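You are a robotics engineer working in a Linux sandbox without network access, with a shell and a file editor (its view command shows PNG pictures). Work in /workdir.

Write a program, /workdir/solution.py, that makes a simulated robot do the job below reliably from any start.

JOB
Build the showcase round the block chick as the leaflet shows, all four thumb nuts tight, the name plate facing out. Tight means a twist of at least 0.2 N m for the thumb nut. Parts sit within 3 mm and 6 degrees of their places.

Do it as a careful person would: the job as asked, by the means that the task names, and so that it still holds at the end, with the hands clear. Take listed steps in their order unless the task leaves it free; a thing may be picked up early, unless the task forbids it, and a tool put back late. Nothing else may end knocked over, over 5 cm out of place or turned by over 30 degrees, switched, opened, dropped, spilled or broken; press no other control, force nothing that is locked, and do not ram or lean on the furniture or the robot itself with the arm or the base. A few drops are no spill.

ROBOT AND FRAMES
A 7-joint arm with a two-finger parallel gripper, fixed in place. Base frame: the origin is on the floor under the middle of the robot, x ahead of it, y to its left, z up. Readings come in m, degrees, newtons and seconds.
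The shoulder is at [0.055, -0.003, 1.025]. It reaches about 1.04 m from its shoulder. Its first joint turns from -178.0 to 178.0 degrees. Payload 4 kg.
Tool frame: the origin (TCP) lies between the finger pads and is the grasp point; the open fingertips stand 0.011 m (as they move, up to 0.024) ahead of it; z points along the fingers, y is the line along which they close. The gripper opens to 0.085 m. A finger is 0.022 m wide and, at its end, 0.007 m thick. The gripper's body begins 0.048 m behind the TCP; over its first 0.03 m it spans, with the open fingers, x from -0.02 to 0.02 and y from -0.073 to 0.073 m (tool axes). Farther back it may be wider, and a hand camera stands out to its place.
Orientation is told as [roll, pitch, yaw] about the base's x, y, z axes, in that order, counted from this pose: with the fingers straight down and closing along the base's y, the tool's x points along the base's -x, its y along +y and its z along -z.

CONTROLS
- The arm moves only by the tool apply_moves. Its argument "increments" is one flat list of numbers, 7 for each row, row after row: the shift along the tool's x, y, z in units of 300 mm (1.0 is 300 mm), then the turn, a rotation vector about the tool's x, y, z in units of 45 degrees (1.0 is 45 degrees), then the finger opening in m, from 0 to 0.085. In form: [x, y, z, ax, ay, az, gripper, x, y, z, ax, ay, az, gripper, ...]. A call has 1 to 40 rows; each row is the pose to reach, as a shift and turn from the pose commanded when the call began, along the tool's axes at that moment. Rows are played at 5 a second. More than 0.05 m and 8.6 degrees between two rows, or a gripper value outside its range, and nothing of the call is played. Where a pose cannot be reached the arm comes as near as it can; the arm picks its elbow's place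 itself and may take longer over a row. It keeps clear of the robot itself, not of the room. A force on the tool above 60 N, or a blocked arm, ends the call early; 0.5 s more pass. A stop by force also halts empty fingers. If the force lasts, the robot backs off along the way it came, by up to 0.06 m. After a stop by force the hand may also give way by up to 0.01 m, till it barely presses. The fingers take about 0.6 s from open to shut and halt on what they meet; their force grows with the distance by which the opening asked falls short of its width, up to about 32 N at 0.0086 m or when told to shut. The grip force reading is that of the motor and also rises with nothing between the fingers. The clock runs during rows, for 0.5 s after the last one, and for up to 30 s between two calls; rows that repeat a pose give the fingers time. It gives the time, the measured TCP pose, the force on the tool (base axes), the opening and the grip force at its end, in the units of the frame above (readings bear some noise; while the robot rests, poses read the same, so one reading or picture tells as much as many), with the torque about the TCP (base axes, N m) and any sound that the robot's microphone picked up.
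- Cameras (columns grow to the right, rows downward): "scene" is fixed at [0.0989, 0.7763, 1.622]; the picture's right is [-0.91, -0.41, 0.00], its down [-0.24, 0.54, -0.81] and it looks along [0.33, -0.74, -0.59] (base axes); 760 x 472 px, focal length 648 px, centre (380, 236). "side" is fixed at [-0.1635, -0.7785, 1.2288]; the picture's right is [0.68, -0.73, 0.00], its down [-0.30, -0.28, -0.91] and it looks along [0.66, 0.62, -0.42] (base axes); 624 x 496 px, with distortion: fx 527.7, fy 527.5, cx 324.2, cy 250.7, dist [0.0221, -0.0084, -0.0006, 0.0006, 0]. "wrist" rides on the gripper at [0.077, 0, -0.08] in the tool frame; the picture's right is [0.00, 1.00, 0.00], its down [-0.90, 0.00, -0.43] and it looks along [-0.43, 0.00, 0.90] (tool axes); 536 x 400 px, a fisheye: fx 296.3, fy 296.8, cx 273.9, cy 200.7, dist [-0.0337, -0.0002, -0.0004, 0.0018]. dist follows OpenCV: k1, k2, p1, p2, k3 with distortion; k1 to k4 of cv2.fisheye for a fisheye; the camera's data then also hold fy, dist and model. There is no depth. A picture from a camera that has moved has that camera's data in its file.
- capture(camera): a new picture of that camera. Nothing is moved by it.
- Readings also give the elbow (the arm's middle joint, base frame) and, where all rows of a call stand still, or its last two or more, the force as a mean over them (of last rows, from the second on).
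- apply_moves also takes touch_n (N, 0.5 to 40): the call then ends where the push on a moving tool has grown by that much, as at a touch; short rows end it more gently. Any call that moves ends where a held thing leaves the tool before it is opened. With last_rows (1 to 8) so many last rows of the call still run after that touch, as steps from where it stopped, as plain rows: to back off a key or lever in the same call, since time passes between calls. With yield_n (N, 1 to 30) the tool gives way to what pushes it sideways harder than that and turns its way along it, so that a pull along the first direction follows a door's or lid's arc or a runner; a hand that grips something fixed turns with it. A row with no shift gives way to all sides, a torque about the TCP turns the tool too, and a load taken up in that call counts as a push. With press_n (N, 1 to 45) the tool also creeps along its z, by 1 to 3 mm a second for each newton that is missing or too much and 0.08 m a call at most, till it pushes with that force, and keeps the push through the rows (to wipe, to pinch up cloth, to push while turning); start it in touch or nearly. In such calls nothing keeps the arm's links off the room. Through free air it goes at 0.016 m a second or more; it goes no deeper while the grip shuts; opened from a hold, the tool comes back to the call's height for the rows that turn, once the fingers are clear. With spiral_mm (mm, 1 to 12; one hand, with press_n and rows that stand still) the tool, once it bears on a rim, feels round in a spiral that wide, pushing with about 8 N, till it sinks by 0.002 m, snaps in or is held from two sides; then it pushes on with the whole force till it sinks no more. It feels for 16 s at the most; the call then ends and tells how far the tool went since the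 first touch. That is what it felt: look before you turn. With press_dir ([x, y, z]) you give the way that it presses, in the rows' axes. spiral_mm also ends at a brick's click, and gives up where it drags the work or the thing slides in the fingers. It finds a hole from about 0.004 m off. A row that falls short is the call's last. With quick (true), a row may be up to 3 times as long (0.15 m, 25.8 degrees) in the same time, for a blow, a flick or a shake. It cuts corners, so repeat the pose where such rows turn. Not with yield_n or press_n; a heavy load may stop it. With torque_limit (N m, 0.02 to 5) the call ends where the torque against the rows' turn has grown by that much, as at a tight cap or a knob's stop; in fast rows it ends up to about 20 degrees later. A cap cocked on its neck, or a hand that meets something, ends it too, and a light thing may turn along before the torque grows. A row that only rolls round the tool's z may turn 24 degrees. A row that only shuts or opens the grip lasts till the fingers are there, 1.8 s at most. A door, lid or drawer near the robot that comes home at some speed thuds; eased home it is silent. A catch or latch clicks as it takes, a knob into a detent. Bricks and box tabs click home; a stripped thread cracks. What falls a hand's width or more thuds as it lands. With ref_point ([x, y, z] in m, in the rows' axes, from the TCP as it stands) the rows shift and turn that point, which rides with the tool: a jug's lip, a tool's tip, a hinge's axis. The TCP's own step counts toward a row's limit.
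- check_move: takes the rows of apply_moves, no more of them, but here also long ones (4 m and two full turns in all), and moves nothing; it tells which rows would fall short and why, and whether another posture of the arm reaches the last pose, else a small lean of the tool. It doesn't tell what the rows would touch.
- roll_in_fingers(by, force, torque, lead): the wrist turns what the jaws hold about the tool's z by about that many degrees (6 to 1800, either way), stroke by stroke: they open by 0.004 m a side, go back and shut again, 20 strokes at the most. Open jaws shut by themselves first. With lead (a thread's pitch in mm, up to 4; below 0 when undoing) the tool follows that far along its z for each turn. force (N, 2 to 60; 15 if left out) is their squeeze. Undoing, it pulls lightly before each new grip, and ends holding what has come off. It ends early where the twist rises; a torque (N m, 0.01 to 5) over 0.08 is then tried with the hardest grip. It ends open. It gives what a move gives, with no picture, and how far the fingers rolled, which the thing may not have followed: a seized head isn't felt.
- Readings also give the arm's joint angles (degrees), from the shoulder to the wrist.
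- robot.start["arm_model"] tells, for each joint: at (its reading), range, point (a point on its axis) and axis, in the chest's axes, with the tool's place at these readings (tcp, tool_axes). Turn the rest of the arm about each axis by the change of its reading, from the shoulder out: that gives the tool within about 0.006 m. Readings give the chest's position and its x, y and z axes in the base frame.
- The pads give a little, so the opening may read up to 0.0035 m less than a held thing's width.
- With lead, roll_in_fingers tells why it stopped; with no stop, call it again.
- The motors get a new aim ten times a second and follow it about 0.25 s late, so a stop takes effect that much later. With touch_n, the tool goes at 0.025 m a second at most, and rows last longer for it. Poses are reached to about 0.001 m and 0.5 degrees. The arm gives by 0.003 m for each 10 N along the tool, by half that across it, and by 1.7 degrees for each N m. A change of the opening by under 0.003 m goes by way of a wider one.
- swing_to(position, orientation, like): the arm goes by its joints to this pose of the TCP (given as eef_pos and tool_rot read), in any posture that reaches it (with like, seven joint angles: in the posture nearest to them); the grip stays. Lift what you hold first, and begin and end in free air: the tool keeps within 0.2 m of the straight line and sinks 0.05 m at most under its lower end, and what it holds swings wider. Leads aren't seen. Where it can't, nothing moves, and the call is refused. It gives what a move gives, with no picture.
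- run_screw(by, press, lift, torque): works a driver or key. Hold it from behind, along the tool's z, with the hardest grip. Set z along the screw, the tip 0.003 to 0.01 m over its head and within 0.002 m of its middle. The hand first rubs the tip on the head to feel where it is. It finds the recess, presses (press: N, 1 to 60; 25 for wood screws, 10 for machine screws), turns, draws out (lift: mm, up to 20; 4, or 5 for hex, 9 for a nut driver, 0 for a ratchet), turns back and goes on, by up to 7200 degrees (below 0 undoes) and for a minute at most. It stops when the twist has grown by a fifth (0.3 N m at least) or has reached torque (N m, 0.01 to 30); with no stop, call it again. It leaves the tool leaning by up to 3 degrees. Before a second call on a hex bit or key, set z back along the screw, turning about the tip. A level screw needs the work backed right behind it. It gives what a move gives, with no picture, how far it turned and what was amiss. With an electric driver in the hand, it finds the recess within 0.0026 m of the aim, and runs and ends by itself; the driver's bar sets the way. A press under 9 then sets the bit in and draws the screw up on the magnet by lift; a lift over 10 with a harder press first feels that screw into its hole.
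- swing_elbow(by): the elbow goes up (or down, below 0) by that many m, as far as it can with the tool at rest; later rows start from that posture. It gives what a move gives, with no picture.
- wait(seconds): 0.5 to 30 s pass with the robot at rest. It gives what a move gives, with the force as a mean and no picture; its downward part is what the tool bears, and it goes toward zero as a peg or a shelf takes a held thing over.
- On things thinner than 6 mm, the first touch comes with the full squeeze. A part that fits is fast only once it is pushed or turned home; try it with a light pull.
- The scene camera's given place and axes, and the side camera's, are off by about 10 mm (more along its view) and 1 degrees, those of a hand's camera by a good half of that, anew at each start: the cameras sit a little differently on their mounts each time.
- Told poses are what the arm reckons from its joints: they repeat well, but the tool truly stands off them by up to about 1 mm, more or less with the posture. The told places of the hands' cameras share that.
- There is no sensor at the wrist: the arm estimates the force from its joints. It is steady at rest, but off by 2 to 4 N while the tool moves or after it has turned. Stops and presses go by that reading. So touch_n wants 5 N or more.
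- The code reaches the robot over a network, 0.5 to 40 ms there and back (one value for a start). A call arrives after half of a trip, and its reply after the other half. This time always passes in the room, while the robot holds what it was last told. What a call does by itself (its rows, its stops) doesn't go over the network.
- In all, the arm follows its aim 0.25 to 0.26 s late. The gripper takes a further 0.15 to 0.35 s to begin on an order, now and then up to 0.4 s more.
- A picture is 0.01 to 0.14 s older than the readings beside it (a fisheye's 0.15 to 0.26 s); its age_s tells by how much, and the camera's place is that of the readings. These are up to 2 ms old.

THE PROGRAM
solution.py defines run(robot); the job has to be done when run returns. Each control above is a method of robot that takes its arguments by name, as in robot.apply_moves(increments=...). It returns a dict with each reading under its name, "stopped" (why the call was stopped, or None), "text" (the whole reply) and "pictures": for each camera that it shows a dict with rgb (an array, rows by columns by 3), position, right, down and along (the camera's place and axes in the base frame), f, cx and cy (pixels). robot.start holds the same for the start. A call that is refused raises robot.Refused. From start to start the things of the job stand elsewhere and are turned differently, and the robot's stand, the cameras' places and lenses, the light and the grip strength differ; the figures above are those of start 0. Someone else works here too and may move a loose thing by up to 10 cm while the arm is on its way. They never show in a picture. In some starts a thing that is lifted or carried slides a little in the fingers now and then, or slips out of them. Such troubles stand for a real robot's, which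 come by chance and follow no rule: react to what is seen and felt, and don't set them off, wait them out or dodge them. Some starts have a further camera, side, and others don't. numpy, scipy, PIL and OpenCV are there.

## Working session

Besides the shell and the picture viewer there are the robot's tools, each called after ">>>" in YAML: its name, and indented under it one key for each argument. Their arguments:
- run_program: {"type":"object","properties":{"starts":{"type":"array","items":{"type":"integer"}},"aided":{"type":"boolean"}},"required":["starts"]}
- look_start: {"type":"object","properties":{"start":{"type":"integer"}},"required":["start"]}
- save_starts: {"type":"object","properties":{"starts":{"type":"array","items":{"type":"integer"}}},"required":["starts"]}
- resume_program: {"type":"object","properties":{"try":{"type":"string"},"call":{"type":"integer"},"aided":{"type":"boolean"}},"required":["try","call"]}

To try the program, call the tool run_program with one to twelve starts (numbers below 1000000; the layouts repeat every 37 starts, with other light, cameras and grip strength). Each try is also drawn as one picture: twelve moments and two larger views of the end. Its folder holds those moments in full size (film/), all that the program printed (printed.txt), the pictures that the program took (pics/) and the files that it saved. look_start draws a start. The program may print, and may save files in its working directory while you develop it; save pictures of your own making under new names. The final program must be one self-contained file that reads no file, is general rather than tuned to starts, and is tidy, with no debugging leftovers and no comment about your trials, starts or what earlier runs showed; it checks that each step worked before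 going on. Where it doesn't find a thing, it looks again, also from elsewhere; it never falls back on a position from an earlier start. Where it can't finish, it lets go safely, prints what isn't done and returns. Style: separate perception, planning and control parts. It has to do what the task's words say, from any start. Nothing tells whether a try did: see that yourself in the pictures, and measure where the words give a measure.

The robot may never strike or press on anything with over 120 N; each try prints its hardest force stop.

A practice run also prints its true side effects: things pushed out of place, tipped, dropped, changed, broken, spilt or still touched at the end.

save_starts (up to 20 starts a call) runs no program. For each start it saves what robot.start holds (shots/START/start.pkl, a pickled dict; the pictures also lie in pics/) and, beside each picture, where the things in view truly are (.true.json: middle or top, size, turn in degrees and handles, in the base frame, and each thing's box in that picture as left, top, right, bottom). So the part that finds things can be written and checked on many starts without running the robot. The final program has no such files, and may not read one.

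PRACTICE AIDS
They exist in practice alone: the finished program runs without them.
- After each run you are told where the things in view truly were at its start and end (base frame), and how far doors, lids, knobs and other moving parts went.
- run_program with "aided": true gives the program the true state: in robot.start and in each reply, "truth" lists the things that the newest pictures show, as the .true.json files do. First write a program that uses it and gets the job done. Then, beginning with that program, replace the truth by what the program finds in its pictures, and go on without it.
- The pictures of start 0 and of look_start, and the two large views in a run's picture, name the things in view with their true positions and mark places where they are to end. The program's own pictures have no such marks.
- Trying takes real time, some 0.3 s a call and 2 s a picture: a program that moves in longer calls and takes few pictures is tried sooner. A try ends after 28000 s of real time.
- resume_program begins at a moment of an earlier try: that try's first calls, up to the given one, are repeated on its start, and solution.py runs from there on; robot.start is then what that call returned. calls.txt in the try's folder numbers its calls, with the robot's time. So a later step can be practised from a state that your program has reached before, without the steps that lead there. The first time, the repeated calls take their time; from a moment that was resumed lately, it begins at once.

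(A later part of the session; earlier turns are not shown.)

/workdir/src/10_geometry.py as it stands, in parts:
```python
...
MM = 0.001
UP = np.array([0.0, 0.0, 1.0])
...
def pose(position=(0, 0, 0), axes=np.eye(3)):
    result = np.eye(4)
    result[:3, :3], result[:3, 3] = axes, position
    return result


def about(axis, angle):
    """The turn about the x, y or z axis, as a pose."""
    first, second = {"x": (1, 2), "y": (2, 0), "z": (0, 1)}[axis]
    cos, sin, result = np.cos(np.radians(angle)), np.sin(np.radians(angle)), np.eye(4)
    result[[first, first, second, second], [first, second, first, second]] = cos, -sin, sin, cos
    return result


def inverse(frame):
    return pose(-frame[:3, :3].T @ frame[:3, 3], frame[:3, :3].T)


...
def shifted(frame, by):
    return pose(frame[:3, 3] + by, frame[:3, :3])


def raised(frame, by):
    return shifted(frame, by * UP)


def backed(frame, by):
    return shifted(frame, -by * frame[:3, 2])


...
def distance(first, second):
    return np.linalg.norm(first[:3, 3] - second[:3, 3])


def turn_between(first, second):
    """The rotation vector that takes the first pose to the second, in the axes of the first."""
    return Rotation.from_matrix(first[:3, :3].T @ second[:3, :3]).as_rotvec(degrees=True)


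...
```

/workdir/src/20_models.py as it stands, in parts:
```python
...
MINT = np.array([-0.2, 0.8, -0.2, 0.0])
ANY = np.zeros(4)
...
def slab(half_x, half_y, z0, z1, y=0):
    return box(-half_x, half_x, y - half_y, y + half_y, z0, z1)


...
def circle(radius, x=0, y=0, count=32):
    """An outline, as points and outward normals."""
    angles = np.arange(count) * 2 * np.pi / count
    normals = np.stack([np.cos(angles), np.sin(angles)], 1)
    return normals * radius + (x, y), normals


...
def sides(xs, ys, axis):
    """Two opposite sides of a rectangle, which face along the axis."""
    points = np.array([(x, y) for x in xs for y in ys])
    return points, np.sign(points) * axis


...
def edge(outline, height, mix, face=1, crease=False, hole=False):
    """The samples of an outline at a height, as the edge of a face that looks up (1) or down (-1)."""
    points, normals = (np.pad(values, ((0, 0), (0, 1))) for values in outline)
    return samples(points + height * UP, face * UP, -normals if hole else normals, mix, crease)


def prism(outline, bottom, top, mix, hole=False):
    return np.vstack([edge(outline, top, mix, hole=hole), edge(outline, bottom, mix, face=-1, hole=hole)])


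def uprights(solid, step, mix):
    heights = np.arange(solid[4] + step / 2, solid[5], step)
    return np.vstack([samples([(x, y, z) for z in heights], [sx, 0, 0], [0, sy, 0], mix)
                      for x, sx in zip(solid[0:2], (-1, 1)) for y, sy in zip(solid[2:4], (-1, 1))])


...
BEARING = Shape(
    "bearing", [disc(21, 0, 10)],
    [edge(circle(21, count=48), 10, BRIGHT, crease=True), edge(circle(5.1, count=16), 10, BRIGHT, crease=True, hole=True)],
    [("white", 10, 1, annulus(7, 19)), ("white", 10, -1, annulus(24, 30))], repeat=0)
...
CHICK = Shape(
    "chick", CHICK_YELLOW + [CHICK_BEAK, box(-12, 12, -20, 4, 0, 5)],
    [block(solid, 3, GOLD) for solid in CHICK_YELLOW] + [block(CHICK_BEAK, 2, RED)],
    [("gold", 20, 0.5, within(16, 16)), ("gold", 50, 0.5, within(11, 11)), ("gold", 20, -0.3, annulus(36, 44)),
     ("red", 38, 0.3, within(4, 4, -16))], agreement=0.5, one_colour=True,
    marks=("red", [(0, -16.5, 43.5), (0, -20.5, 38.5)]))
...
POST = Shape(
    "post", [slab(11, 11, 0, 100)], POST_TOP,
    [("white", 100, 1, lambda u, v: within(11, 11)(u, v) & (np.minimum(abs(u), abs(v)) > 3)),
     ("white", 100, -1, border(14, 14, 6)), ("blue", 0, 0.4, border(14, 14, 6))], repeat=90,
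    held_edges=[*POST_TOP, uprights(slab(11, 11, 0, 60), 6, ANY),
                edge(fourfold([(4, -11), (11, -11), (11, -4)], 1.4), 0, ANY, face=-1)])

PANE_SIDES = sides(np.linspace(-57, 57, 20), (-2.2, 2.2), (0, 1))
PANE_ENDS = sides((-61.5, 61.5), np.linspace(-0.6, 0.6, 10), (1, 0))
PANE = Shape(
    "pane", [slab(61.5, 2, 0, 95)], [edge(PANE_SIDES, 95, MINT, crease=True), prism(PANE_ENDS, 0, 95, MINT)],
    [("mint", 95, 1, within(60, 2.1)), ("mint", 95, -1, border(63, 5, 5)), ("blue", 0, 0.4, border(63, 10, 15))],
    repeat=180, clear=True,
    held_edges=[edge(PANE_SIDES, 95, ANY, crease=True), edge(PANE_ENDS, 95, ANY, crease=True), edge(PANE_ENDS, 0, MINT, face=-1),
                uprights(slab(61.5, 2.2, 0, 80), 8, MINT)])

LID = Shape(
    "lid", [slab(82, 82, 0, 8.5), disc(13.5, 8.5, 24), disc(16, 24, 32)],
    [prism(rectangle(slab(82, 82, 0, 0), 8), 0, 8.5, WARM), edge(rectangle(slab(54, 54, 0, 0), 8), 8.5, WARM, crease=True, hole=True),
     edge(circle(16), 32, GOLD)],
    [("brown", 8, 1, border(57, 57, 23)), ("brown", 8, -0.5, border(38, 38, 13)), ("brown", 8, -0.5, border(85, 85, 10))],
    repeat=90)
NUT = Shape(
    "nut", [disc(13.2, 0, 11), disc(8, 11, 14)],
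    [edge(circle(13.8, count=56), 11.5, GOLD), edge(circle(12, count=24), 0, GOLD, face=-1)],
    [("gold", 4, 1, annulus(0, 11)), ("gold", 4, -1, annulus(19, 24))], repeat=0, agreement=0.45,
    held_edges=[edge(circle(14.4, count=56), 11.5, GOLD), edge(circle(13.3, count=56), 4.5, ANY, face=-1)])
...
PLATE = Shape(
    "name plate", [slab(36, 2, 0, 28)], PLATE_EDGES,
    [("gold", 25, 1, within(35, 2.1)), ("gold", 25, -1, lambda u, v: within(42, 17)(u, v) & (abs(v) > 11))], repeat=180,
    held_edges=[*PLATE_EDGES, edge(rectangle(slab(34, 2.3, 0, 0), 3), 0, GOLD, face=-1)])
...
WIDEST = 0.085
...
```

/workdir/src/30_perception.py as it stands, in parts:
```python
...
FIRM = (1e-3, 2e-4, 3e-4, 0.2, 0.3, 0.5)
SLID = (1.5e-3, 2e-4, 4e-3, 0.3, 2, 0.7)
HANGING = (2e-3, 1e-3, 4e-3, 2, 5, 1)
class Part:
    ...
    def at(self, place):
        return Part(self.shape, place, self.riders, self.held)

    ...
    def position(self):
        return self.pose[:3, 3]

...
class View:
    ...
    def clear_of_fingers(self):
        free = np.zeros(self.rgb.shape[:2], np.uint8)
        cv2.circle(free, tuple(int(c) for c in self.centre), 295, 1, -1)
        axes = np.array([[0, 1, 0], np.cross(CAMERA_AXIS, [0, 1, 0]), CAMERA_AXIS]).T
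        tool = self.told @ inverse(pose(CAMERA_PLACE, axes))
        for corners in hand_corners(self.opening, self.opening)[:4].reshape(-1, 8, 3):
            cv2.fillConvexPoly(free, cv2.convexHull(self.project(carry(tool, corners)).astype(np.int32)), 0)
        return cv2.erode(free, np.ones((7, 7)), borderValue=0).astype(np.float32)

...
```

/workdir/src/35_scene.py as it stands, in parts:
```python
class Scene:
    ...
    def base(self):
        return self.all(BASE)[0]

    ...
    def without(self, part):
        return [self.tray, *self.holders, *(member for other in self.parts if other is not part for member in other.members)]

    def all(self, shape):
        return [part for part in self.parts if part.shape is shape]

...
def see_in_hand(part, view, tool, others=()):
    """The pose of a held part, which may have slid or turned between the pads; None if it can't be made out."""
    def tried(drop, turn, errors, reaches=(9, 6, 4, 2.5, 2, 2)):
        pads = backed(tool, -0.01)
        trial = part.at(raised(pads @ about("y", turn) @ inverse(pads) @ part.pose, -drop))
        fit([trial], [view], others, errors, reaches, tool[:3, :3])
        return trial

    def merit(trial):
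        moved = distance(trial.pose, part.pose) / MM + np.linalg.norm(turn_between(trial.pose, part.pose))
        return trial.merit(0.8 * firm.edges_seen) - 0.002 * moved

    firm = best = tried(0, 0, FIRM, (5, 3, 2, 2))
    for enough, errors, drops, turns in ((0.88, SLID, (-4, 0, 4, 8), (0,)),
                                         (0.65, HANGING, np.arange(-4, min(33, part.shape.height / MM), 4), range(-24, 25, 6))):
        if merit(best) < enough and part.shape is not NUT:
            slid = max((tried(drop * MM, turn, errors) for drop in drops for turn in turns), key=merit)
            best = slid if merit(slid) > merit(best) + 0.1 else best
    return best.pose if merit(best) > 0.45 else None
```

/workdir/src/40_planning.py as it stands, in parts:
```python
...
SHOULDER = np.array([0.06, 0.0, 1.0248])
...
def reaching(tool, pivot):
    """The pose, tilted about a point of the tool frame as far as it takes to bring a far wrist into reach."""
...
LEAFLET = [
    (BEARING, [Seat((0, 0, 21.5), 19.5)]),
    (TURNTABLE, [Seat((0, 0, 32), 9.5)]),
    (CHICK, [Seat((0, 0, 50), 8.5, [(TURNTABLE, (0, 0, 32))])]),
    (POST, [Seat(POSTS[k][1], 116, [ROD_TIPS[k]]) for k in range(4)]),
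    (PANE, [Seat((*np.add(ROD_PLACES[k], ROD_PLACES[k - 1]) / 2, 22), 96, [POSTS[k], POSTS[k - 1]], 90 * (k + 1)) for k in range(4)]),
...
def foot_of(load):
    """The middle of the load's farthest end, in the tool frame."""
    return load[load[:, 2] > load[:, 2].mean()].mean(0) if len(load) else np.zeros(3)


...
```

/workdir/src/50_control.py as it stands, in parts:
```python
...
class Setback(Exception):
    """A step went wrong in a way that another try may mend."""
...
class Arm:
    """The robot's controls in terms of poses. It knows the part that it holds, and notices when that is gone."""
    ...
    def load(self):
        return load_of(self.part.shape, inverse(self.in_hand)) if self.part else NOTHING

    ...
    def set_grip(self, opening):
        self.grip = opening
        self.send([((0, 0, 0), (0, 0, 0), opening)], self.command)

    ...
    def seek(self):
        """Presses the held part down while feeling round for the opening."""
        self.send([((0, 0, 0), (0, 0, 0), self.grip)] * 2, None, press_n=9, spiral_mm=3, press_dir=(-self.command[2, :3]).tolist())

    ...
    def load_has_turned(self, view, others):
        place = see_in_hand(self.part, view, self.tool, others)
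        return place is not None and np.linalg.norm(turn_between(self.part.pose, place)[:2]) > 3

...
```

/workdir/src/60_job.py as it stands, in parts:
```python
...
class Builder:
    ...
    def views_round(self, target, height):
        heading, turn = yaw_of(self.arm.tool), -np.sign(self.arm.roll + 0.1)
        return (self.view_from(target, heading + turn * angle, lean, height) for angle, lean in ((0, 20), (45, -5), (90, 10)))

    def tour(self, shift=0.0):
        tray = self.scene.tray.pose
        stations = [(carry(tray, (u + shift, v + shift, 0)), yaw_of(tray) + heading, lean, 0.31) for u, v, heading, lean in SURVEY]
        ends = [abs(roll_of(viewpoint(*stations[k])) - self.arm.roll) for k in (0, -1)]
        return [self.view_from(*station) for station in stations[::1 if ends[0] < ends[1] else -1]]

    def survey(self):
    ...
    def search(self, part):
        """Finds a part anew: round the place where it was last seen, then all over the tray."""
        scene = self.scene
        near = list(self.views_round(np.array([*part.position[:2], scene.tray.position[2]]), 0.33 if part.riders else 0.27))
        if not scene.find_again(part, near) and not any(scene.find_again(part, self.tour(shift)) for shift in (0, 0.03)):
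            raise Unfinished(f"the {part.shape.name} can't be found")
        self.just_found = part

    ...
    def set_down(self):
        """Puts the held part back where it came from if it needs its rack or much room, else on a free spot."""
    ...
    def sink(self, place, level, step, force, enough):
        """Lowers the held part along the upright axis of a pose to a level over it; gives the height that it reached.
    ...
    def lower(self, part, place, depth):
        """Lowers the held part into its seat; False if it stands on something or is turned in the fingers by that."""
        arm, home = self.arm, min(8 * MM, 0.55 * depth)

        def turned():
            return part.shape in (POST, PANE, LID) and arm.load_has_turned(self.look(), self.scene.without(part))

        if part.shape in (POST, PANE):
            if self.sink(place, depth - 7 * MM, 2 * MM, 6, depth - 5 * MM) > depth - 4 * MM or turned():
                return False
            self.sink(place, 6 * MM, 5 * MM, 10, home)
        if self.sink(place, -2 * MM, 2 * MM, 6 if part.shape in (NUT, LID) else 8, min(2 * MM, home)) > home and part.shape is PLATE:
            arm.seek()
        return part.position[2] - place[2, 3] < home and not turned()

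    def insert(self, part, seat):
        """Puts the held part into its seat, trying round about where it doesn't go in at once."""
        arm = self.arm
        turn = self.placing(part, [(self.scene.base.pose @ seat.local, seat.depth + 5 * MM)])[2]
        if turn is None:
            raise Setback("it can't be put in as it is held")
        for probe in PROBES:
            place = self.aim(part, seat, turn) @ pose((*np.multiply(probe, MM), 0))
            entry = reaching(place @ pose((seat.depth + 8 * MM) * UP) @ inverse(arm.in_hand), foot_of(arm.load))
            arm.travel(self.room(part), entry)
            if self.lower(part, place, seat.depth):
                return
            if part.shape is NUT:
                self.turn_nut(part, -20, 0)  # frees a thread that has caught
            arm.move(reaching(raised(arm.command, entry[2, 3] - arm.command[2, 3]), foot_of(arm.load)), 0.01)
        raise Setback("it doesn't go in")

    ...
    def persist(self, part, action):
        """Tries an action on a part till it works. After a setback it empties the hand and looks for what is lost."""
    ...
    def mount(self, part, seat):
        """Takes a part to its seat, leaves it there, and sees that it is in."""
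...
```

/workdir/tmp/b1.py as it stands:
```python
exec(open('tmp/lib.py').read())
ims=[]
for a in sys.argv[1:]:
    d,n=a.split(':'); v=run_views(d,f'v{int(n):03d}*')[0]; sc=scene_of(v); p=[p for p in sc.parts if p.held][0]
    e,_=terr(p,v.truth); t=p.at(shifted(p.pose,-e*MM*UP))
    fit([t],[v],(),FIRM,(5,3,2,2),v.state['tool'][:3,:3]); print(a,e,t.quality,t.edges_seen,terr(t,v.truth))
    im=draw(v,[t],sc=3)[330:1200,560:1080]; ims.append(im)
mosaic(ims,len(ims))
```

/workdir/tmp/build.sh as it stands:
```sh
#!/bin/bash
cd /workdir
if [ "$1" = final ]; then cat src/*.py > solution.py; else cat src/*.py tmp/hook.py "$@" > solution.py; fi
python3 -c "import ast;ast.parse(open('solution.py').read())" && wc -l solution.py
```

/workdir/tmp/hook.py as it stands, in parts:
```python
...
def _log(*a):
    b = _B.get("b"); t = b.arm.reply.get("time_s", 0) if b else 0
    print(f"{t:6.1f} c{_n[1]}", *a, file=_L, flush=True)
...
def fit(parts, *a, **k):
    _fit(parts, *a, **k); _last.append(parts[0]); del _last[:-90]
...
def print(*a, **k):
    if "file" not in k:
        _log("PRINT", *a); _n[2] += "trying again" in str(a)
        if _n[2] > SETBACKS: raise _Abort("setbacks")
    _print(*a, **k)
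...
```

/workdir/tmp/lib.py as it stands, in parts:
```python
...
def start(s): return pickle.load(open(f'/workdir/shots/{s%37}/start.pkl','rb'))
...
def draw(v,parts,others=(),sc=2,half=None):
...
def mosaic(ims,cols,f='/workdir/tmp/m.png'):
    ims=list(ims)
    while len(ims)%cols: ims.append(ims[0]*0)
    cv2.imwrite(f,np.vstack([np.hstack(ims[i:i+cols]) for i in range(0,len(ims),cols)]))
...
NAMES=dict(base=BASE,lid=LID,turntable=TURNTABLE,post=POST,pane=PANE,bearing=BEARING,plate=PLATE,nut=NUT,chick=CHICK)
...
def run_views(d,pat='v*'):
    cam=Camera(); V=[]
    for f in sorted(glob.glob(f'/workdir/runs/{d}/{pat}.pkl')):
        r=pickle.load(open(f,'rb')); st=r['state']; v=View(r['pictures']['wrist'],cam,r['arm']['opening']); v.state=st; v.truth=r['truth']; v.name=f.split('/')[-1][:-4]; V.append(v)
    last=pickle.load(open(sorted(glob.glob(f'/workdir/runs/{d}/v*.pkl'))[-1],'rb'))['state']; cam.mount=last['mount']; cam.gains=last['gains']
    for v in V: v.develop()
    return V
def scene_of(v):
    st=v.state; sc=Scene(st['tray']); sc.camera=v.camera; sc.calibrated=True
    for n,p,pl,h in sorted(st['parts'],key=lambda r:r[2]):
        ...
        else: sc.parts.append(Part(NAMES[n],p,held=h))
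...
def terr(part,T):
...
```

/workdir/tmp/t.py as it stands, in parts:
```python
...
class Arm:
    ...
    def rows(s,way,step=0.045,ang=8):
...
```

View /workdir/tmp/m.png

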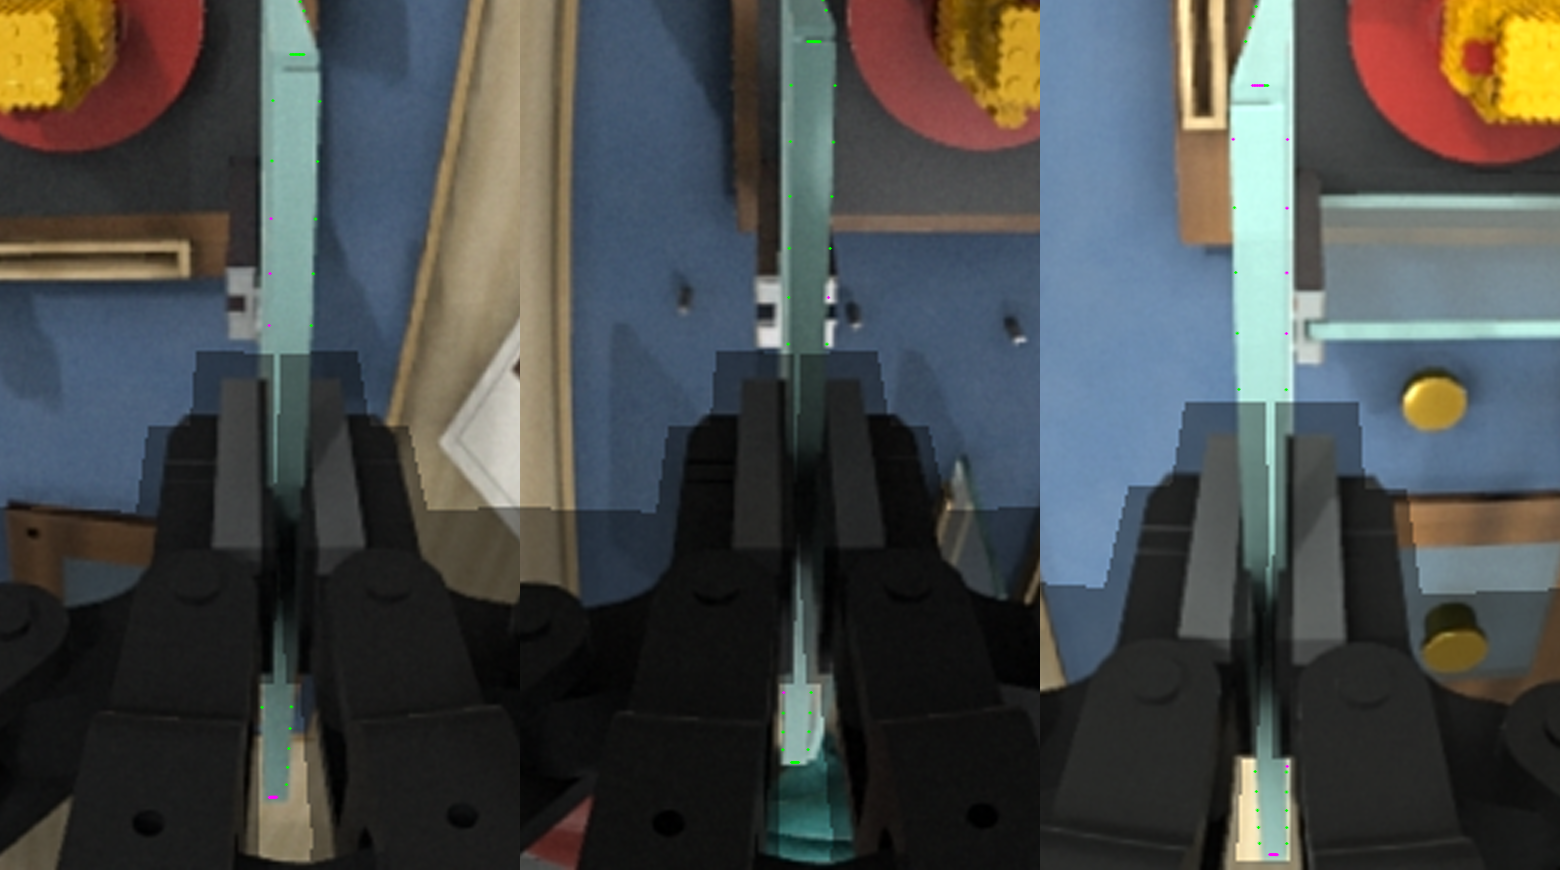

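```bash
cd /workdir; cat > tmp/b2.py <<'E'
exec(open('tmp/lib.py').read())
import re
kind=sys.argv[1]; runs=sys.argv[2].split(',')
if len(sys.argv)>3: exec(open(sys.argv[3]).read())
bad=0;n=0;E=[]
for d in runs:
    for v in run_views(d):
        if not re.search('aim|turned|set_down',v.name) or not v.truth: continue
        sc=scene_of(v); H=[p for p in sc.parts if p.held]
        if not H or H[0].shape is not NAMES[kind]: continue
        p=H[0]; e,_=terr(p,v.truth); tool=v.state['tool']; O=sc.without(p) if 'turned' in v.name else ()
        out=[]
        for slid in (0,4,9,18):
            q=p.at(shifted(p.pose,(slid-e[2])*MM*UP)); r=see_in_hand(q,v,tool,O)
            out.append(np.nan if r is None else terr(p.at(r),v.truth)[0][2])
        r0=see_in_hand(p.at(shifted(p.pose,-e[2]*MM*UP)),v,tool,O)
        out=np.array(out); n+=1; E.append(out)
        if not np.all(abs(out)<2.5): print(d,v.name,out,'' if r0 is None else turn_between(p.pose,r0))
E=np.array(E); print(n,'bad',np.sum(~(abs(E)<2.5),0))
E
cat > tmp/pm.py <<'E'
S=sides(np.linspace(-57, 57, 12), (-2.2, 2.2), (0, 1))
PANE.held_edges=np.vstack([prism(S,0,95,ANY), edge(PANE_ENDS, 95, ANY, crease=True), edge(PANE_ENDS, 0, MINT, face=-1), uprights(slab(61.5, 2.2, 0, 80), 10, MINT)])
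E
export OMP_NUM_THREADS=1; (python3 tmp/b2.py pane 015_start0,015_start8,015_start13 | tail -1) & python3 tmp/b2.py pane 015_start0,015_start8,015_start13 tmp/pm.py; wait
```

```text
42 bad [ 5 25 32 42]
015_start0 v042_aim [ 1.68  1.69  1.7  17.96] [ 0.36 -1.11 -0.46]
015_start0 v043_turned [ 0.31  3.99  8.76 17.96] [ 0.25 -0.24 -0.01]
015_start0 v044_aim [ 1.68  1.7   9.22 17.96] [ 0.36 -0.88  0.05]
015_start0 v045_turned [ 0.15  1.65  8.94 17.93] [ 0.32 -0.47 -0.11]
015_start0 v046_aim [ 0.56  1.01  1.01 17.96] [ 0.26 -0.09 -0.17]
015_start0 v047_turned [0.54 2.36 8.86 9.24] [ 0.26 -0.02 -0.13]
015_start0 v048_aim [ 0.57  1.01  1.01 17.92] [ 0.31 -0.08  0.  ]
015_start0 v049_turned [0.63 4.37 9.06 9.72] [ 0.3  -0.04 -0.11]
015_start0 v050_aim [ 0.55  1.    1.   17.93] [ 0.34 -0.05 -0.01]
015_start0 v051_aim [ 1.27  1.27  1.27 17.12] [0.4  0.92 0.05]
015_start0 v052_set_down [ 0.58  0.96  0.96 17.99] [ 0.3   0.06 -0.07]
015_start0 v057_aim [ 0.53  0.99  9.13 17.94] [-0.05 -0.26  0.16]
015_start0 v058_turned [0.5  1.43 9.41 9.46] [-0.01 -0.34 -0.13]
015_start0 v059_aim [ 0.61  1.24  9.02 17.16] [-0.07  0.27  0.17]
015_start0 v060_turned [ 0.76  3.29  2.32 17.61] [-0.27 -0.38 -0.37]
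015_start0 v061_aim [ 1.79  3.98  9.22 17.42] [-0.44  0.57 -0.08]
015_start0 v062_turned [ 0.38  1.04  9.42 18.67] [-0.09 -0.18 -0.15]
015_start0 v063_turned [ 0.02  3.25  2.25 15.09] [-0.14  0.07  0.12]
015_start8 v049_aim [ 0.62  4.    8.95 10.64] [ 0.1  -0.57 -0.15]
015_start8 v050_turned [ 2.61  3.96  8.89 10.92] [0.07 0.04 0.13]
015_start8 v051_turned [-0.    3.98  8.96  6.15] [-0.    0.    0.04]
015_start8 v054_aim [ 0.52  4.01  8.93 10.32] [ 0.01 -0.87 -0.07]
015_start8 v055_turned [0.57 3.95 1.39 6.09] [ 0.06  0.47 -0.01]
015_start8 v056_turned [0.   4.   8.94 7.2 ] [-0.05  0.01 -0.16]
015_start8 v059_aim [ 2.57  4.02  8.97 11.71] [ 0.17 -0.74 -0.11]
015_start8 v060_turned [0.64 3.96 8.9  9.2 ] [-0.17  0.05  0.13]
015_start8 v061_turned [ 0.02  3.99  9.77 11.62] [-0.09 -0.04 -0.11]
015_start8 v064_aim [0.17 4.   3.2  9.66] [ 0.25 -1.01 -0.23]
015_start8 v065_turned [ 9.14  4.04  9.   13.71] [-0.02  0.46  0.14]
015_start8 v066_turned [0.02 4.01 2.83 9.73] [-0.22 -0.    0.03]
015_start13 v054_aim [ 0.33  0.57  0.57 17.96] [-0.14 -0.87 -0.02]
015_start13 v055_turned [ 0.13  0.57  0.48 14.36] [0.08 0.03 0.08]
015_start13 v056_turned [-0.    3.76  1.9   6.02] [0.06 0.02 0.06]
015_start13 v059_aim [ 0.67  1.1   8.76 17.94] [ 0.2  -0.67 -0.33]
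015_start13 v060_turned [ 0.57  4.44  9.11 17.86] [ 0.05  0.3  -0.14]
015_start13 v061_turned [ 0.01  4.03  9.65 10.04] [-0.02 -0.05  0.21]
015_start13 v064_aim [ 0.56  0.93  0.93 17.94] [ 0.25 -0.83 -0.29]
015_start13 v065_turned [ 0.62  1.67  1.76 18.03] [ 0.01  0.41 -0.31]
015_start13 v066_turned [0.   4.21 1.07 6.89] [-0.01  0.02  0.12]
015_start13 v069_aim [ 0.34  0.56  0.56 17.95] [-0.1  -0.76 -0.05]
015_start13 v070_turned [ 0.2   0.52  0.56 12.1 ] [-0.08  0.08  0.  ]
015_start13 v071_turned [0.01 3.65 8.18 8.23] [ 0.1  -0.03  0.13]
42 bad [ 3 22 25 42]
```

```bash
cd /workdir; cat > tmp/pm.py <<'E'
S=sides(np.linspace(-57, 57, 8), (-2.2, 2.2), (0, 1))
EN=sides((-61.5, 61.5), np.linspace(-0.6, 0.6, 12), (1, 0))
PANE.held_edges=np.vstack([prism(S,0,95,ANY), edge(EN, 95, ANY, crease=True), edge(EN, 0, MINT, face=-1), uprights(slab(61.5, 2.2, 0, 80), 16, MINT)])
def see_in_hand(part, view, tool, others=()):
    def tried(drop, turn, errors, reaches=(9, 6, 4, 2.5, 2, 2)):
        pads = backed(tool, -0.01)
        trial = part.at(raised(pads @ about("y", turn) @ inverse(pads) @ part.pose, -drop))
        fit([trial], [view], others, errors, reaches, tool[:3, :3])
        return trial

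    def merit(trial):
        moved = distance(trial.pose, part.pose) / MM + np.linalg.norm(turn_between(trial.pose, part.pose))
        return trial.merit(0.8 * firm.edges_seen) - 0.002 * moved

    firm = best = tried(0, 0, FIRM, (5, 3, 2, 2))
    drops = np.arange(-4, min(33, part.shape.height / MM), 4)
    for enough, errors, turns in ((0.88, SLID, (0,)), (0.65, HANGING, range(-24, 25, 6))):
        if merit(best) < enough and part.shape is not NUT:
            slid = max((tried(drop * MM, turn, errors) for drop in drops for turn in turns), key=merit)
            best = slid if merit(slid) > merit(best) + 0.1 else best
    return best.pose if merit(best) > 0.45 else None
E
export OMP_NUM_THREADS=1; python3 tmp/b2.py pane 015_start0,015_start8,015_start13 tmp/pm.py
```

```text
015_start0 v042_aim [ 1.8  13.97 13.98 17.96] [ 0.13 -1.1  -0.9 ]
015_start0 v043_turned [ 0.45  4.02  8.76 17.95] [0.22 0.2  0.04]
015_start0 v044_aim [ 1.71  1.74  9.21 17.96] [ 0.21 -0.87 -0.32]
015_start0 v045_turned [ 0.11  1.64  8.94 17.96] [ 0.18 -0.45 -0.38]
015_start0 v046_aim [ 0.61  1.02  8.53 17.96] [ 0.2  -0.09 -0.31]
015_start0 v047_turned [ 0.53  3.03  8.85 16.44] [ 0.2   0.01 -0.11]
015_start0 v048_aim [ 0.61  1.    1.01 17.93] [ 0.24 -0.09 -0.06]
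015_start0 v049_turned [ 0.61  4.38  9.05 17.94] [ 0.23  0.01 -0.09]
015_start0 v050_aim [ 0.58  0.97  0.97 17.96] [ 0.29 -0.04 -0.07]
015_start0 v051_aim [ 0.77  1.26 11.97 17.89] [0.33 1.73 0.1 ]
015_start0 v052_set_down [ 0.64  0.94  0.94 17.99] [ 0.28  0.06 -0.1 ]
015_start0 v057_aim [ 0.57  0.99  9.19 17.95] [-0.06 -0.26  0.18]
015_start0 v058_turned [0.49 2.92 9.4  9.5 ] [ 0.02 -0.37 -0.15]
015_start0 v060_turned [ 0.79  3.13  2.48 17.51] [-0.22 -0.42 -0.35]
015_start0 v061_aim [ 1.78  4.29  9.24 17.24] [-0.29  0.58 -0.24]
015_start0 v062_turned [ 0.36  1.05  9.44 18.67] [-0.07 -0.21 -0.12]
015_start0 v063_turned [0.02 3.24 2.38 2.17] [-0.07  0.07  0.07]
015_start8 v049_aim [0.72 4.   8.95 8.27] [ 0.08 -0.58 -0.15]
015_start8 v050_turned [-11.31   3.96   8.9   12.39] [-0.43 -1.85  0.11]
015_start8 v051_turned [-32.64   6.6    8.96   9.84] [-1.27 11.99  0.66]
015_start8 v054_aim [ 2.29  4.01  8.93 12.47] [ 0.12 -0.72 -0.11]
015_start8 v055_turned [-0.    3.95  1.27  4.01] [ 0.02 -0.04 -0.08]
015_start8 v056_turned [ 2.98  4.    8.94 11.69] [ 0.08 -0.28 -0.13]
015_start8 v059_aim [0.67 4.02 8.97 8.55] [ 0.08 -0.91 -0.09]
015_start8 v060_turned [ 0.77  3.97  8.9  11.89] [-0.12  0.68  0.26]
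015_start8 v061_turned [ 0.02  3.99  9.61 11.53] [-0.1  -0.05 -0.08]
015_start8 v064_aim [ 0.64  4.02  9.89 11.73] [ 0.26 -0.97 -0.31]
015_start8 v065_turned [ 8.21  4.07  8.99 16.23] [-0.    0.27  0.14]
015_start8 v066_turned [ 3.67  4.01  8.96 16.07] [  0.   -12.88  -0.85]
015_start13 v054_aim [ 0.37  0.57  0.57 17.96] [-0.13 -0.89 -0.04]
015_start13 v056_turned [0.59 3.76 0.46 1.93] [0.04 0.02 0.03]
015_start13 v059_aim [ 0.77  1.11  8.74 17.94] [ 0.05 -0.7  -0.38]
015_start13 v060_turned [0.56 4.45 9.12 1.5 ] [ 0.07  0.34 -0.15]
015_start13 v061_turned [ 0.01  4.03  9.67 10.04] [ 0.02 -0.05  0.18]
015_start13 v064_aim [ 0.63  0.92  0.92 17.95] [ 0.06 -0.87 -0.37]
015_start13 v065_turned [0.64 2.92 1.63 1.62] [-0.01  0.43 -0.31]
015_start13 v066_turned [0.01 4.21 1.07 4.22] [0.05 0.02 0.05]
015_start13 v070_turned [ 0.17  0.44 10.39 14.45] [-0.07  0.11 -0.02]
015_start13 v071_turned [ 0.    3.64  8.88 15.11] [ 0.02 -0.03  0.1 ]
42 bad [ 5 26 28 35]
```

```bash
cd /workdir; sed -i 's/\[330:1200,560:1080\]/[150:1200,660:980]/' tmp/b1.py; sed -i "s/^ims=\[\]/exec(open('tmp\/pm.py').read()); ims=[]/" tmp/b1.py; OMP_NUM_THREADS=1 python3 tmp/b1.py 015_start8:49 015_start8:50 015_start8:51 015_start0:42 015_start13:54
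```

```text
015_start8:49 [-0.48  0.48 -0.29] 1.0 51 (array([-0.18,  0.55,  0.72]), 0)
015_start8:50 [ 0.    0.99 -0.17] 1.0 39 (array([ 1.11,  0.04, -0.02]), 1)
015_start8:51 [-0.65  0.64 -0.28] 0.41025641025641024 39 (array([0.16, 0.15, 0.02]), 1)
015_start0:42 [-0.58  1.71  2.91] 0.6666666666666666 51 (array([-0.11,  1.42,  0.58]), 0)
015_start13:54 [-0.02  0.13 -0.15] 0.9811320754716981 53 (array([ 0.35, -0.68,  0.37]), 0)
```

View /workdir/tmp/m.png

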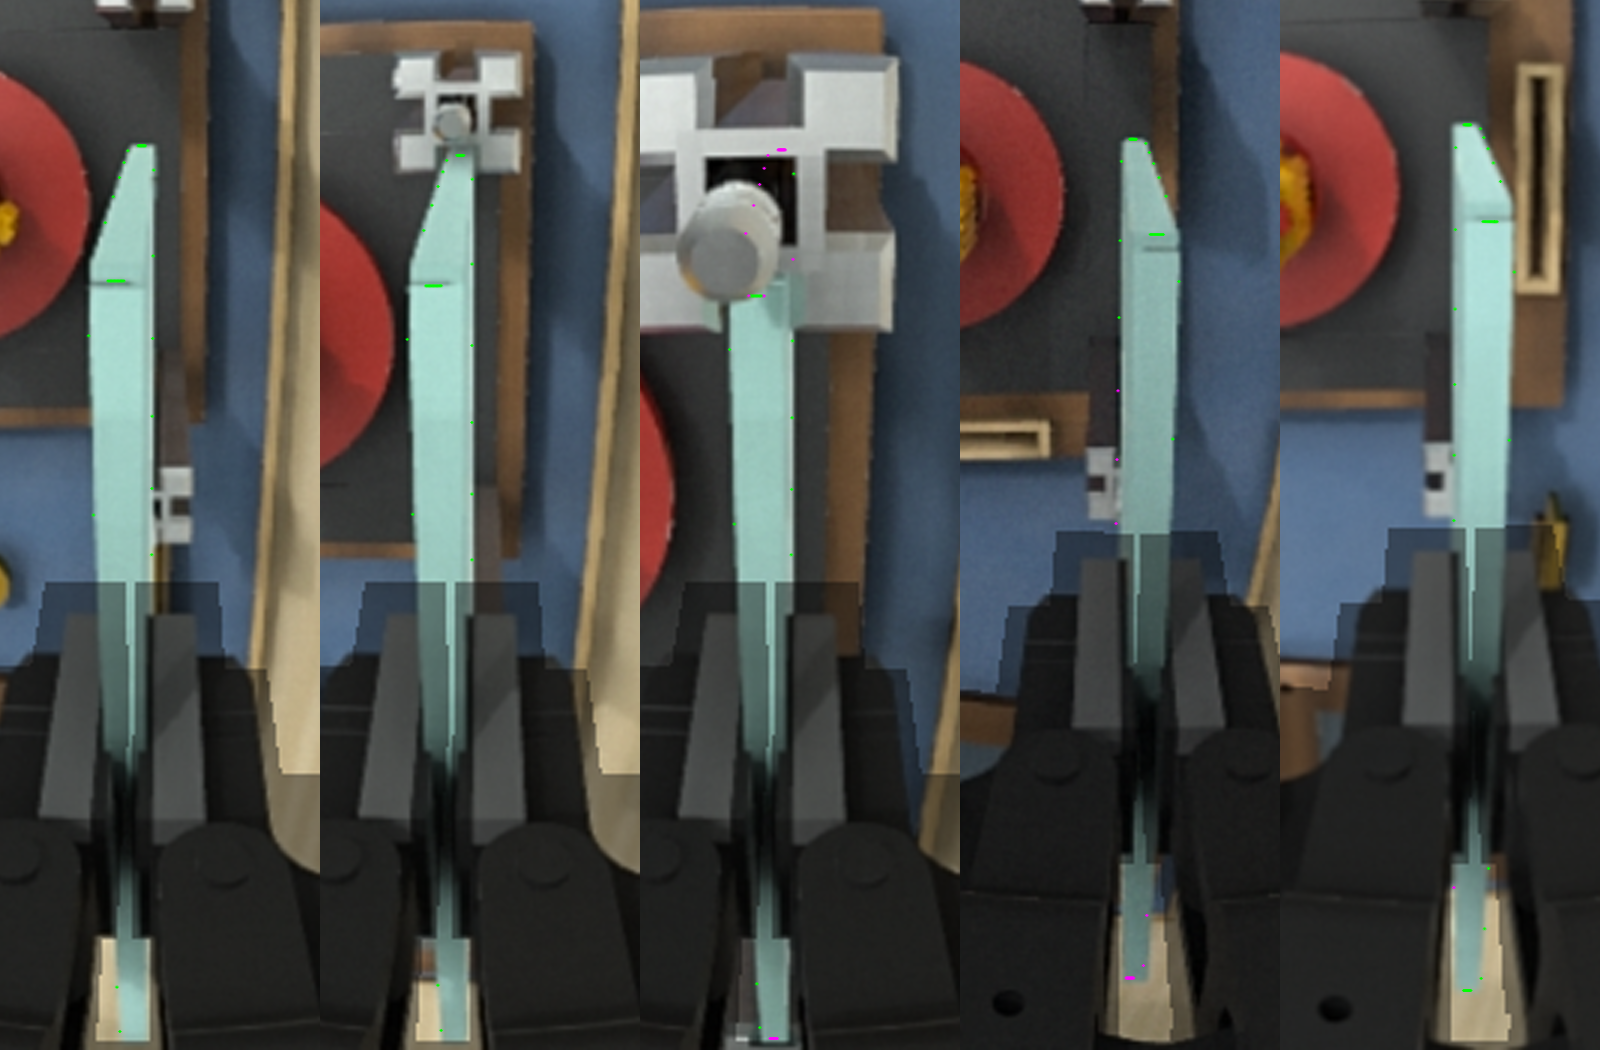

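```bash
cd /workdir; cp -r src tmp/src_v2; python3 - <<'E'
import re
def sub(f,a,b):
    s=open(f).read(); assert s.count(a)==1,(f,a,s.count(a)); open(f,'w').write(s.replace(a,b))
sub('src/20_models.py','''    held_edges=[edge(PANE_SIDES, 95, ANY, crease=True), edge(PANE_ENDS, 95, ANY, crease=True), edge(PANE_ENDS, 0, MINT, face=-1),
                uprights(slab(61.5, 2.2, 0, 80), 8, MINT)])''','''    held_edges=[prism(PANE_SIDES, 0, 95, ANY), edge(PANE_ENDS, 95, ANY, crease=True), edge(PANE_ENDS, 0, MINT, face=-1),
                uprights(slab(61.5, 2.2, 0, 80), 10, MINT)])''')
sub('src/20_models.py','np.linspace(-57, 57, 20)','np.linspace(-57, 57, 16)')
sub('src/35_scene.py','''        return trial.merit(0.8 * firm.edges_seen) - 0.002 * moved
''','''        risen = max(0, trial.position[2] - part.position[2]) / MM
        return trial.merit(0.8 * firm.edges_seen) - 0.002 * moved - 0.02 * risen
''')
sub('src/35_scene.py','''    for enough, errors, drops, turns in ((0.88, SLID, (-4, 0, 4, 8), (0,)),
                                         (0.65, HANGING, np.arange(-4, min(33, part.shape.height / MM), 4), range(-24, 25, 6))):
''','''    drops = np.arange(0, min(33, part.shape.height / MM), 4)
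    for enough, errors, turns in ((0.88, SLID, (0,)), (0.65, HANGING, range(-24, 25, 6))):
''')
sub('src/60_job.py','''        arm, home = self.arm, min(8 * MM, 0.55 * depth)
''','''        arm, home = self.arm, 30 * MM if part.shape in (POST, PANE) else min(8 * MM, 0.55 * depth)
''')
sub('src/60_job.py','''            self.sink(place, 6 * MM, 5 * MM, 10, home)
        if self.sink(place, -2 * MM, 2 * MM, 6 if part.shape in (NUT, LID) else 8, min(2 * MM, home)) > home and part.shape is PLATE:
            arm.seek()
''','''            self.sink(place, -2 * MM, 4 * MM, 10, 3 * MM)
        elif self.sink(place, -2 * MM, 2 * MM, 6 if part.shape in (NUT, LID) else 8, min(2 * MM, home)) > home and part.shape is PLATE:
            arm.seek()
''')
sub('src/60_job.py','''            entry = reaching(place @ pose((seat.depth + 8 * MM) * UP) @ inverse(arm.in_hand), foot_of(arm.load))
''','''            margin = 26 * MM if part.shape is PANE else 8 * MM
            entry = reaching(place @ pose((seat.depth + margin) * UP) @ inverse(arm.in_hand), foot_of(arm.load))
''')
E
export OMP_NUM_THREADS=1; sed -i 's/if not np.all(abs(out)<2.5): print/if not abs(out[0])<2.5 or np.nanmin(out)<-2.5 or r0 is None or np.linalg.norm(turn_between(p.pose,r0)[:2])>2: print/' tmp/b2.py; python3 tmp/b2.py pane 015_start0,015_start8,015_start13 & python3 tmp/b2.py post 015_start0,015_start8,015_start13,015_start20; wait; for k in bearing turntable chick lid plate; do echo $k; python3 tmp/b2.py $k 015_start0,015_start8,015_start13,015_start20; done
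```

```text
015_start8 v050_turned [-11.32   3.96   8.89   6.82] [-0.46 -1.88  0.05]
015_start8 v054_aim [-20.38   4.01   8.95  10.04] [-0.56 -2.34  0.4 ]
015_start8 v064_aim [-2.51  4.    8.95  6.75] [ 0.14 -1.25 -0.2 ]
015_start8 v065_turned [-18.49   4.09   9.    11.73] [-0.85 -3.26  0.63]
42 bad [ 4 22 29 28]
49 bad [0 2 1 0]
bearing
5 bad [0 2 0 3]
turntable
4 bad [0 0 0 0]
chick
015_start20 v030_aim [0.17 0.17 0.53 0.53] [-2.09  0.28 -1.04]
5 bad [0 0 0 0]
lid
4 bad [0 0 0 0]
plate
015_start13 v092_aim [1.47 1.63 1.75 1.75] [ 3.26 -0.03  0.08]
2 bad [0 0 0 0]
```

```bash
cd /workdir; cat > tmp/b3.py <<'E'
exec(open('tmp/lib.py').read())
_fit=fit
def fit(parts,*a,**k):
    b=parts[0].pose; _fit(parts,*a,**k); t=parts[0]; L.append((t.quality,t.edges_seen,(t.position-p.position)@tool[:3,:3]*1000,turn_between(p.pose,t.pose),t))
ims=[]
for a in sys.argv[1:]:
    d,n=a.split(':'); v=run_views(d,f'v{int(n):03d}*')[0]; sc=scene_of(v); p=[p for p in sc.parts if p.held][0]; tool=v.state['tool']; L=[]
    e,_=terr(p,v.truth); p=p.at(shifted(p.pose,-e[2]*MM*UP)); r=see_in_hand(p,v,tool,sc.without([q for q in sc.parts if q.held][0]) if 'turned' in v.name else ())
    print(a,len(L)); [print('  ',round(l[0],2),*l[1:4]) for l in L[:3]+sorted(L,key=lambda l:-l[0])[:3]]
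    ims+=[draw(v,[t],sc=3)[150:1200,660:980] for t in (L[0][4],p.at(r))]
mosaic(ims,len(ims))
E
OMP_NUM_THREADS=1 python3 tmp/b3.py 015_start8:54 015_start8:50
```

```text
015_start8:54 10
   0.81 58 [ 0.97  0.1  -0.44] [ 0.05 -0.75 -0.08]
   0.81 58 [1.15 0.09 0.29] [ 0.03 -0.95 -0.1 ]
   0.8 59 [0.94 0.07 2.79] [-0.09 -1.17 -0.1 ]
   0.98 58 [-0.57 -0.   20.33] [-0.56 -2.34  0.4 ]
   0.97 58 [-0.48 -0.01 20.21] [-0.57 -2.72  0.39]
   0.97 58 [-0.5  -0.01 20.24] [-0.57 -2.71  0.39]
015_start8:50 10
   0.78 46 [-0.14  0.19 -0.01] [-0.02 -0.12  0.14]
   0.78 46 [0.26 0.2  0.18] [-0.03 -0.35  0.11]
   0.79 47 [0.26 0.17 2.89] [-0.14 -0.72  0.09]
   1.0 45 [ 0.32  0.08 11.28] [-0.46 -1.88  0.05]
   1.0 45 [ 0.18  0.07 11.35] [-0.46 -1.81  0.05]
   1.0 45 [ 0.05  0.05 11.43] [-0.46 -1.76  0.06]
```

View /workdir/tmp/m.png

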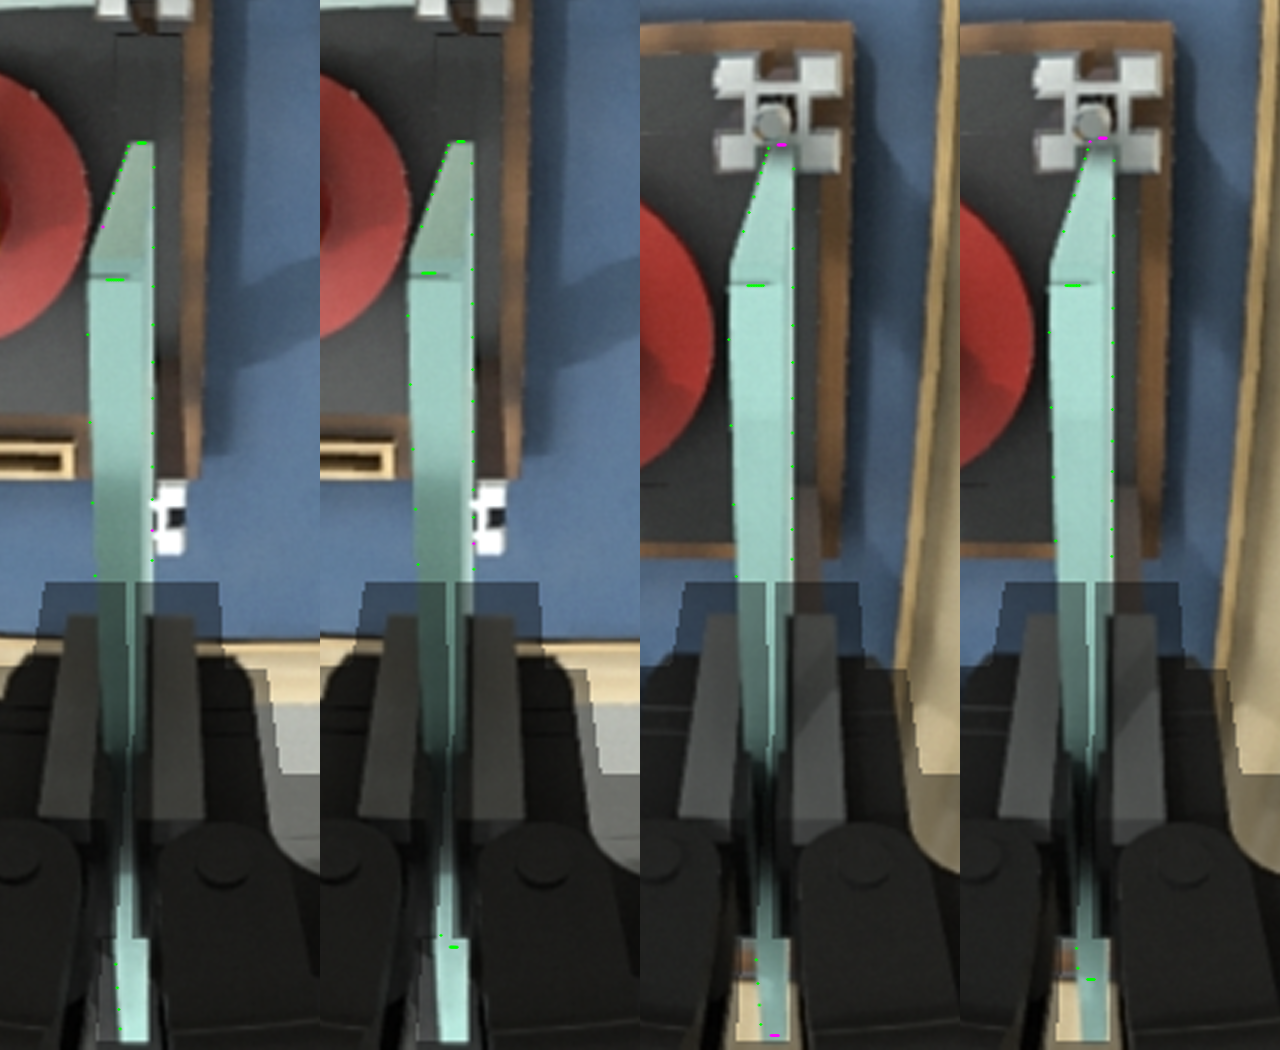

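```bash
cd /workdir; cat > tmp/ed.py <<'E'
def sub(f,a,b):
    f='/workdir/src/'+[x for x in __import__('os').listdir('/workdir/src') if x.startswith(f)][0]
    s=open(f).read(); assert s.count(a)==1,(f,a,s.count(a)); open(f,'w').write(s.replace(a,b))
E
python3 - <<'E'
exec(open('tmp/ed.py').read())
sub('30','''        cv2.circle(free, tuple(int(c) for c in self.centre), 295, 1, -1)
''','''        cv2.circle(free[:-6], tuple(int(c) for c in self.centre), 295, 1, -1)
''')
E
export OMP_NUM_THREADS=1; python3 tmp/b2.py pane 015_start0,015_start8,015_start13
cat > tmp/x_drop.py <<'E'


# ---- experiment: drop things on purpose and record how they lie
import random
SETBACKS = 99
_send = Arm.send
def _dsend(self, rows, aim, **o):
    k = _B.get("drop")
    if k is not None and self.part and len(rows) > 8 and not o:
        _B["drop"] = None; k = min(k, len(rows) - 2)
        _log("DROP", self.part.shape.name, "row", k)
        wide = min(WIDEST, self.held_width + 6 * MM)
        _send(self, [(s, t, wide if i >= k else g) for i, (s, t, g) in enumerate(rows[:k + 7])], None)
        self.set_grip(0.0)
        raise Setback("not dropped")
    return _send(self, rows, aim, **o)
Arm.send = _dsend
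def _dbuild(self):
    self.survey(); sc = self.scene
    rnd = random.Random(int(abs(sc.base.position[0] * 1e6)))
    seats = dict(LEAFLET)
    def nearest(shape): return min(sc.all(shape), key=lambda p: np.linalg.norm(p.position - SHOULDER))
    def drop(part, seat, k):
        _B["drop"] = k
        try: self.mount(part, seat)
        except Setback as e: _log("setback", e)
        _B["drop"] = None
        if self.arm.part: self.set_down()
        T = _B["truth"]; T = T["things"] if isinstance(T, dict) else T
        mid = (self.taken_from[:3, 3] * 0.7 + part.position * 0.3); mid[2] = sc.tray.position[2]
        list(self.views_round(mid, 0.27))
        _log("TRUTH", [(t["name"], t["centre"], t["yaw"], t["tilt"]) for t in (_B["truth"]["things"] if isinstance(_B["truth"], dict) else _B["truth"]) if part.shape.name in t["name"]])
        sc.parts.remove(part)
    if rnd.random() < 2 and MODE(self) == "panes":
        for seat in seats[POST]:
            part = nearest(POST); self.persist(part, lambda: self.mount(part, seat))
        while sc.all(PANE):
            part = nearest(PANE)
            drop(part, rnd.choice(seats[PANE]), rnd.choice([2, 3, 4, 5, 6, 8]))
    else:
        for shape in (CHICK, POST, POST, POST, PLATE, NUT, NUT, BEARING):
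            drop(nearest(shape), rnd.choice(seats[shape]), rnd.choice([2, 3, 4, 5, 6, 8]))
    self.tour()
Builder.build = _dbuild
def MODE(b): return "panes" if b.scene.tray.position[1] * b.scene.tray.position[0] != 0 and int(round(b.robot.start["joint angles"][1] * 10)) % 2 == 0 else "small"
E
python3 - <<'E'
import pickle,glob
for s in range(37):
    r=pickle.load(open(f'/workdir/shots/{s}/start.pkl','rb')); print(s,int(round(r['joint angles'][1]*10))%2,end='; ')
E
```

```text
015_start8 v065_turned [-18.49   4.09   9.    11.05] [-0.85 -3.26  0.63]
42 bad [ 1 22 34 30]
0 0; 1 1; 2 0; 3 1; 4 1; 5 0; 6 1; 7 1; 8 0; 9 1; 10 1; 11 0; 12 0; 13 0; 14 0; 15 1; 16 0; 17 0; 18 1; 19 1; 20 1; 21 0; 22 1; 23 0; 24 1; 25 1; 26 0; 27 1; 28 0; 29 0; 30 1; 31 0; 32 0; 33 1; 34 1; 35 0; 36 0; 
```

```bash
cd /workdir; python3 - <<'E'
exec(open('tmp/ed.py').read())
sub('50','place)[:2]) > 3','place)[:2]) > 4')
E
tmp/build.sh tmp/x_drop.py
```

```text
1832 solution.py
```

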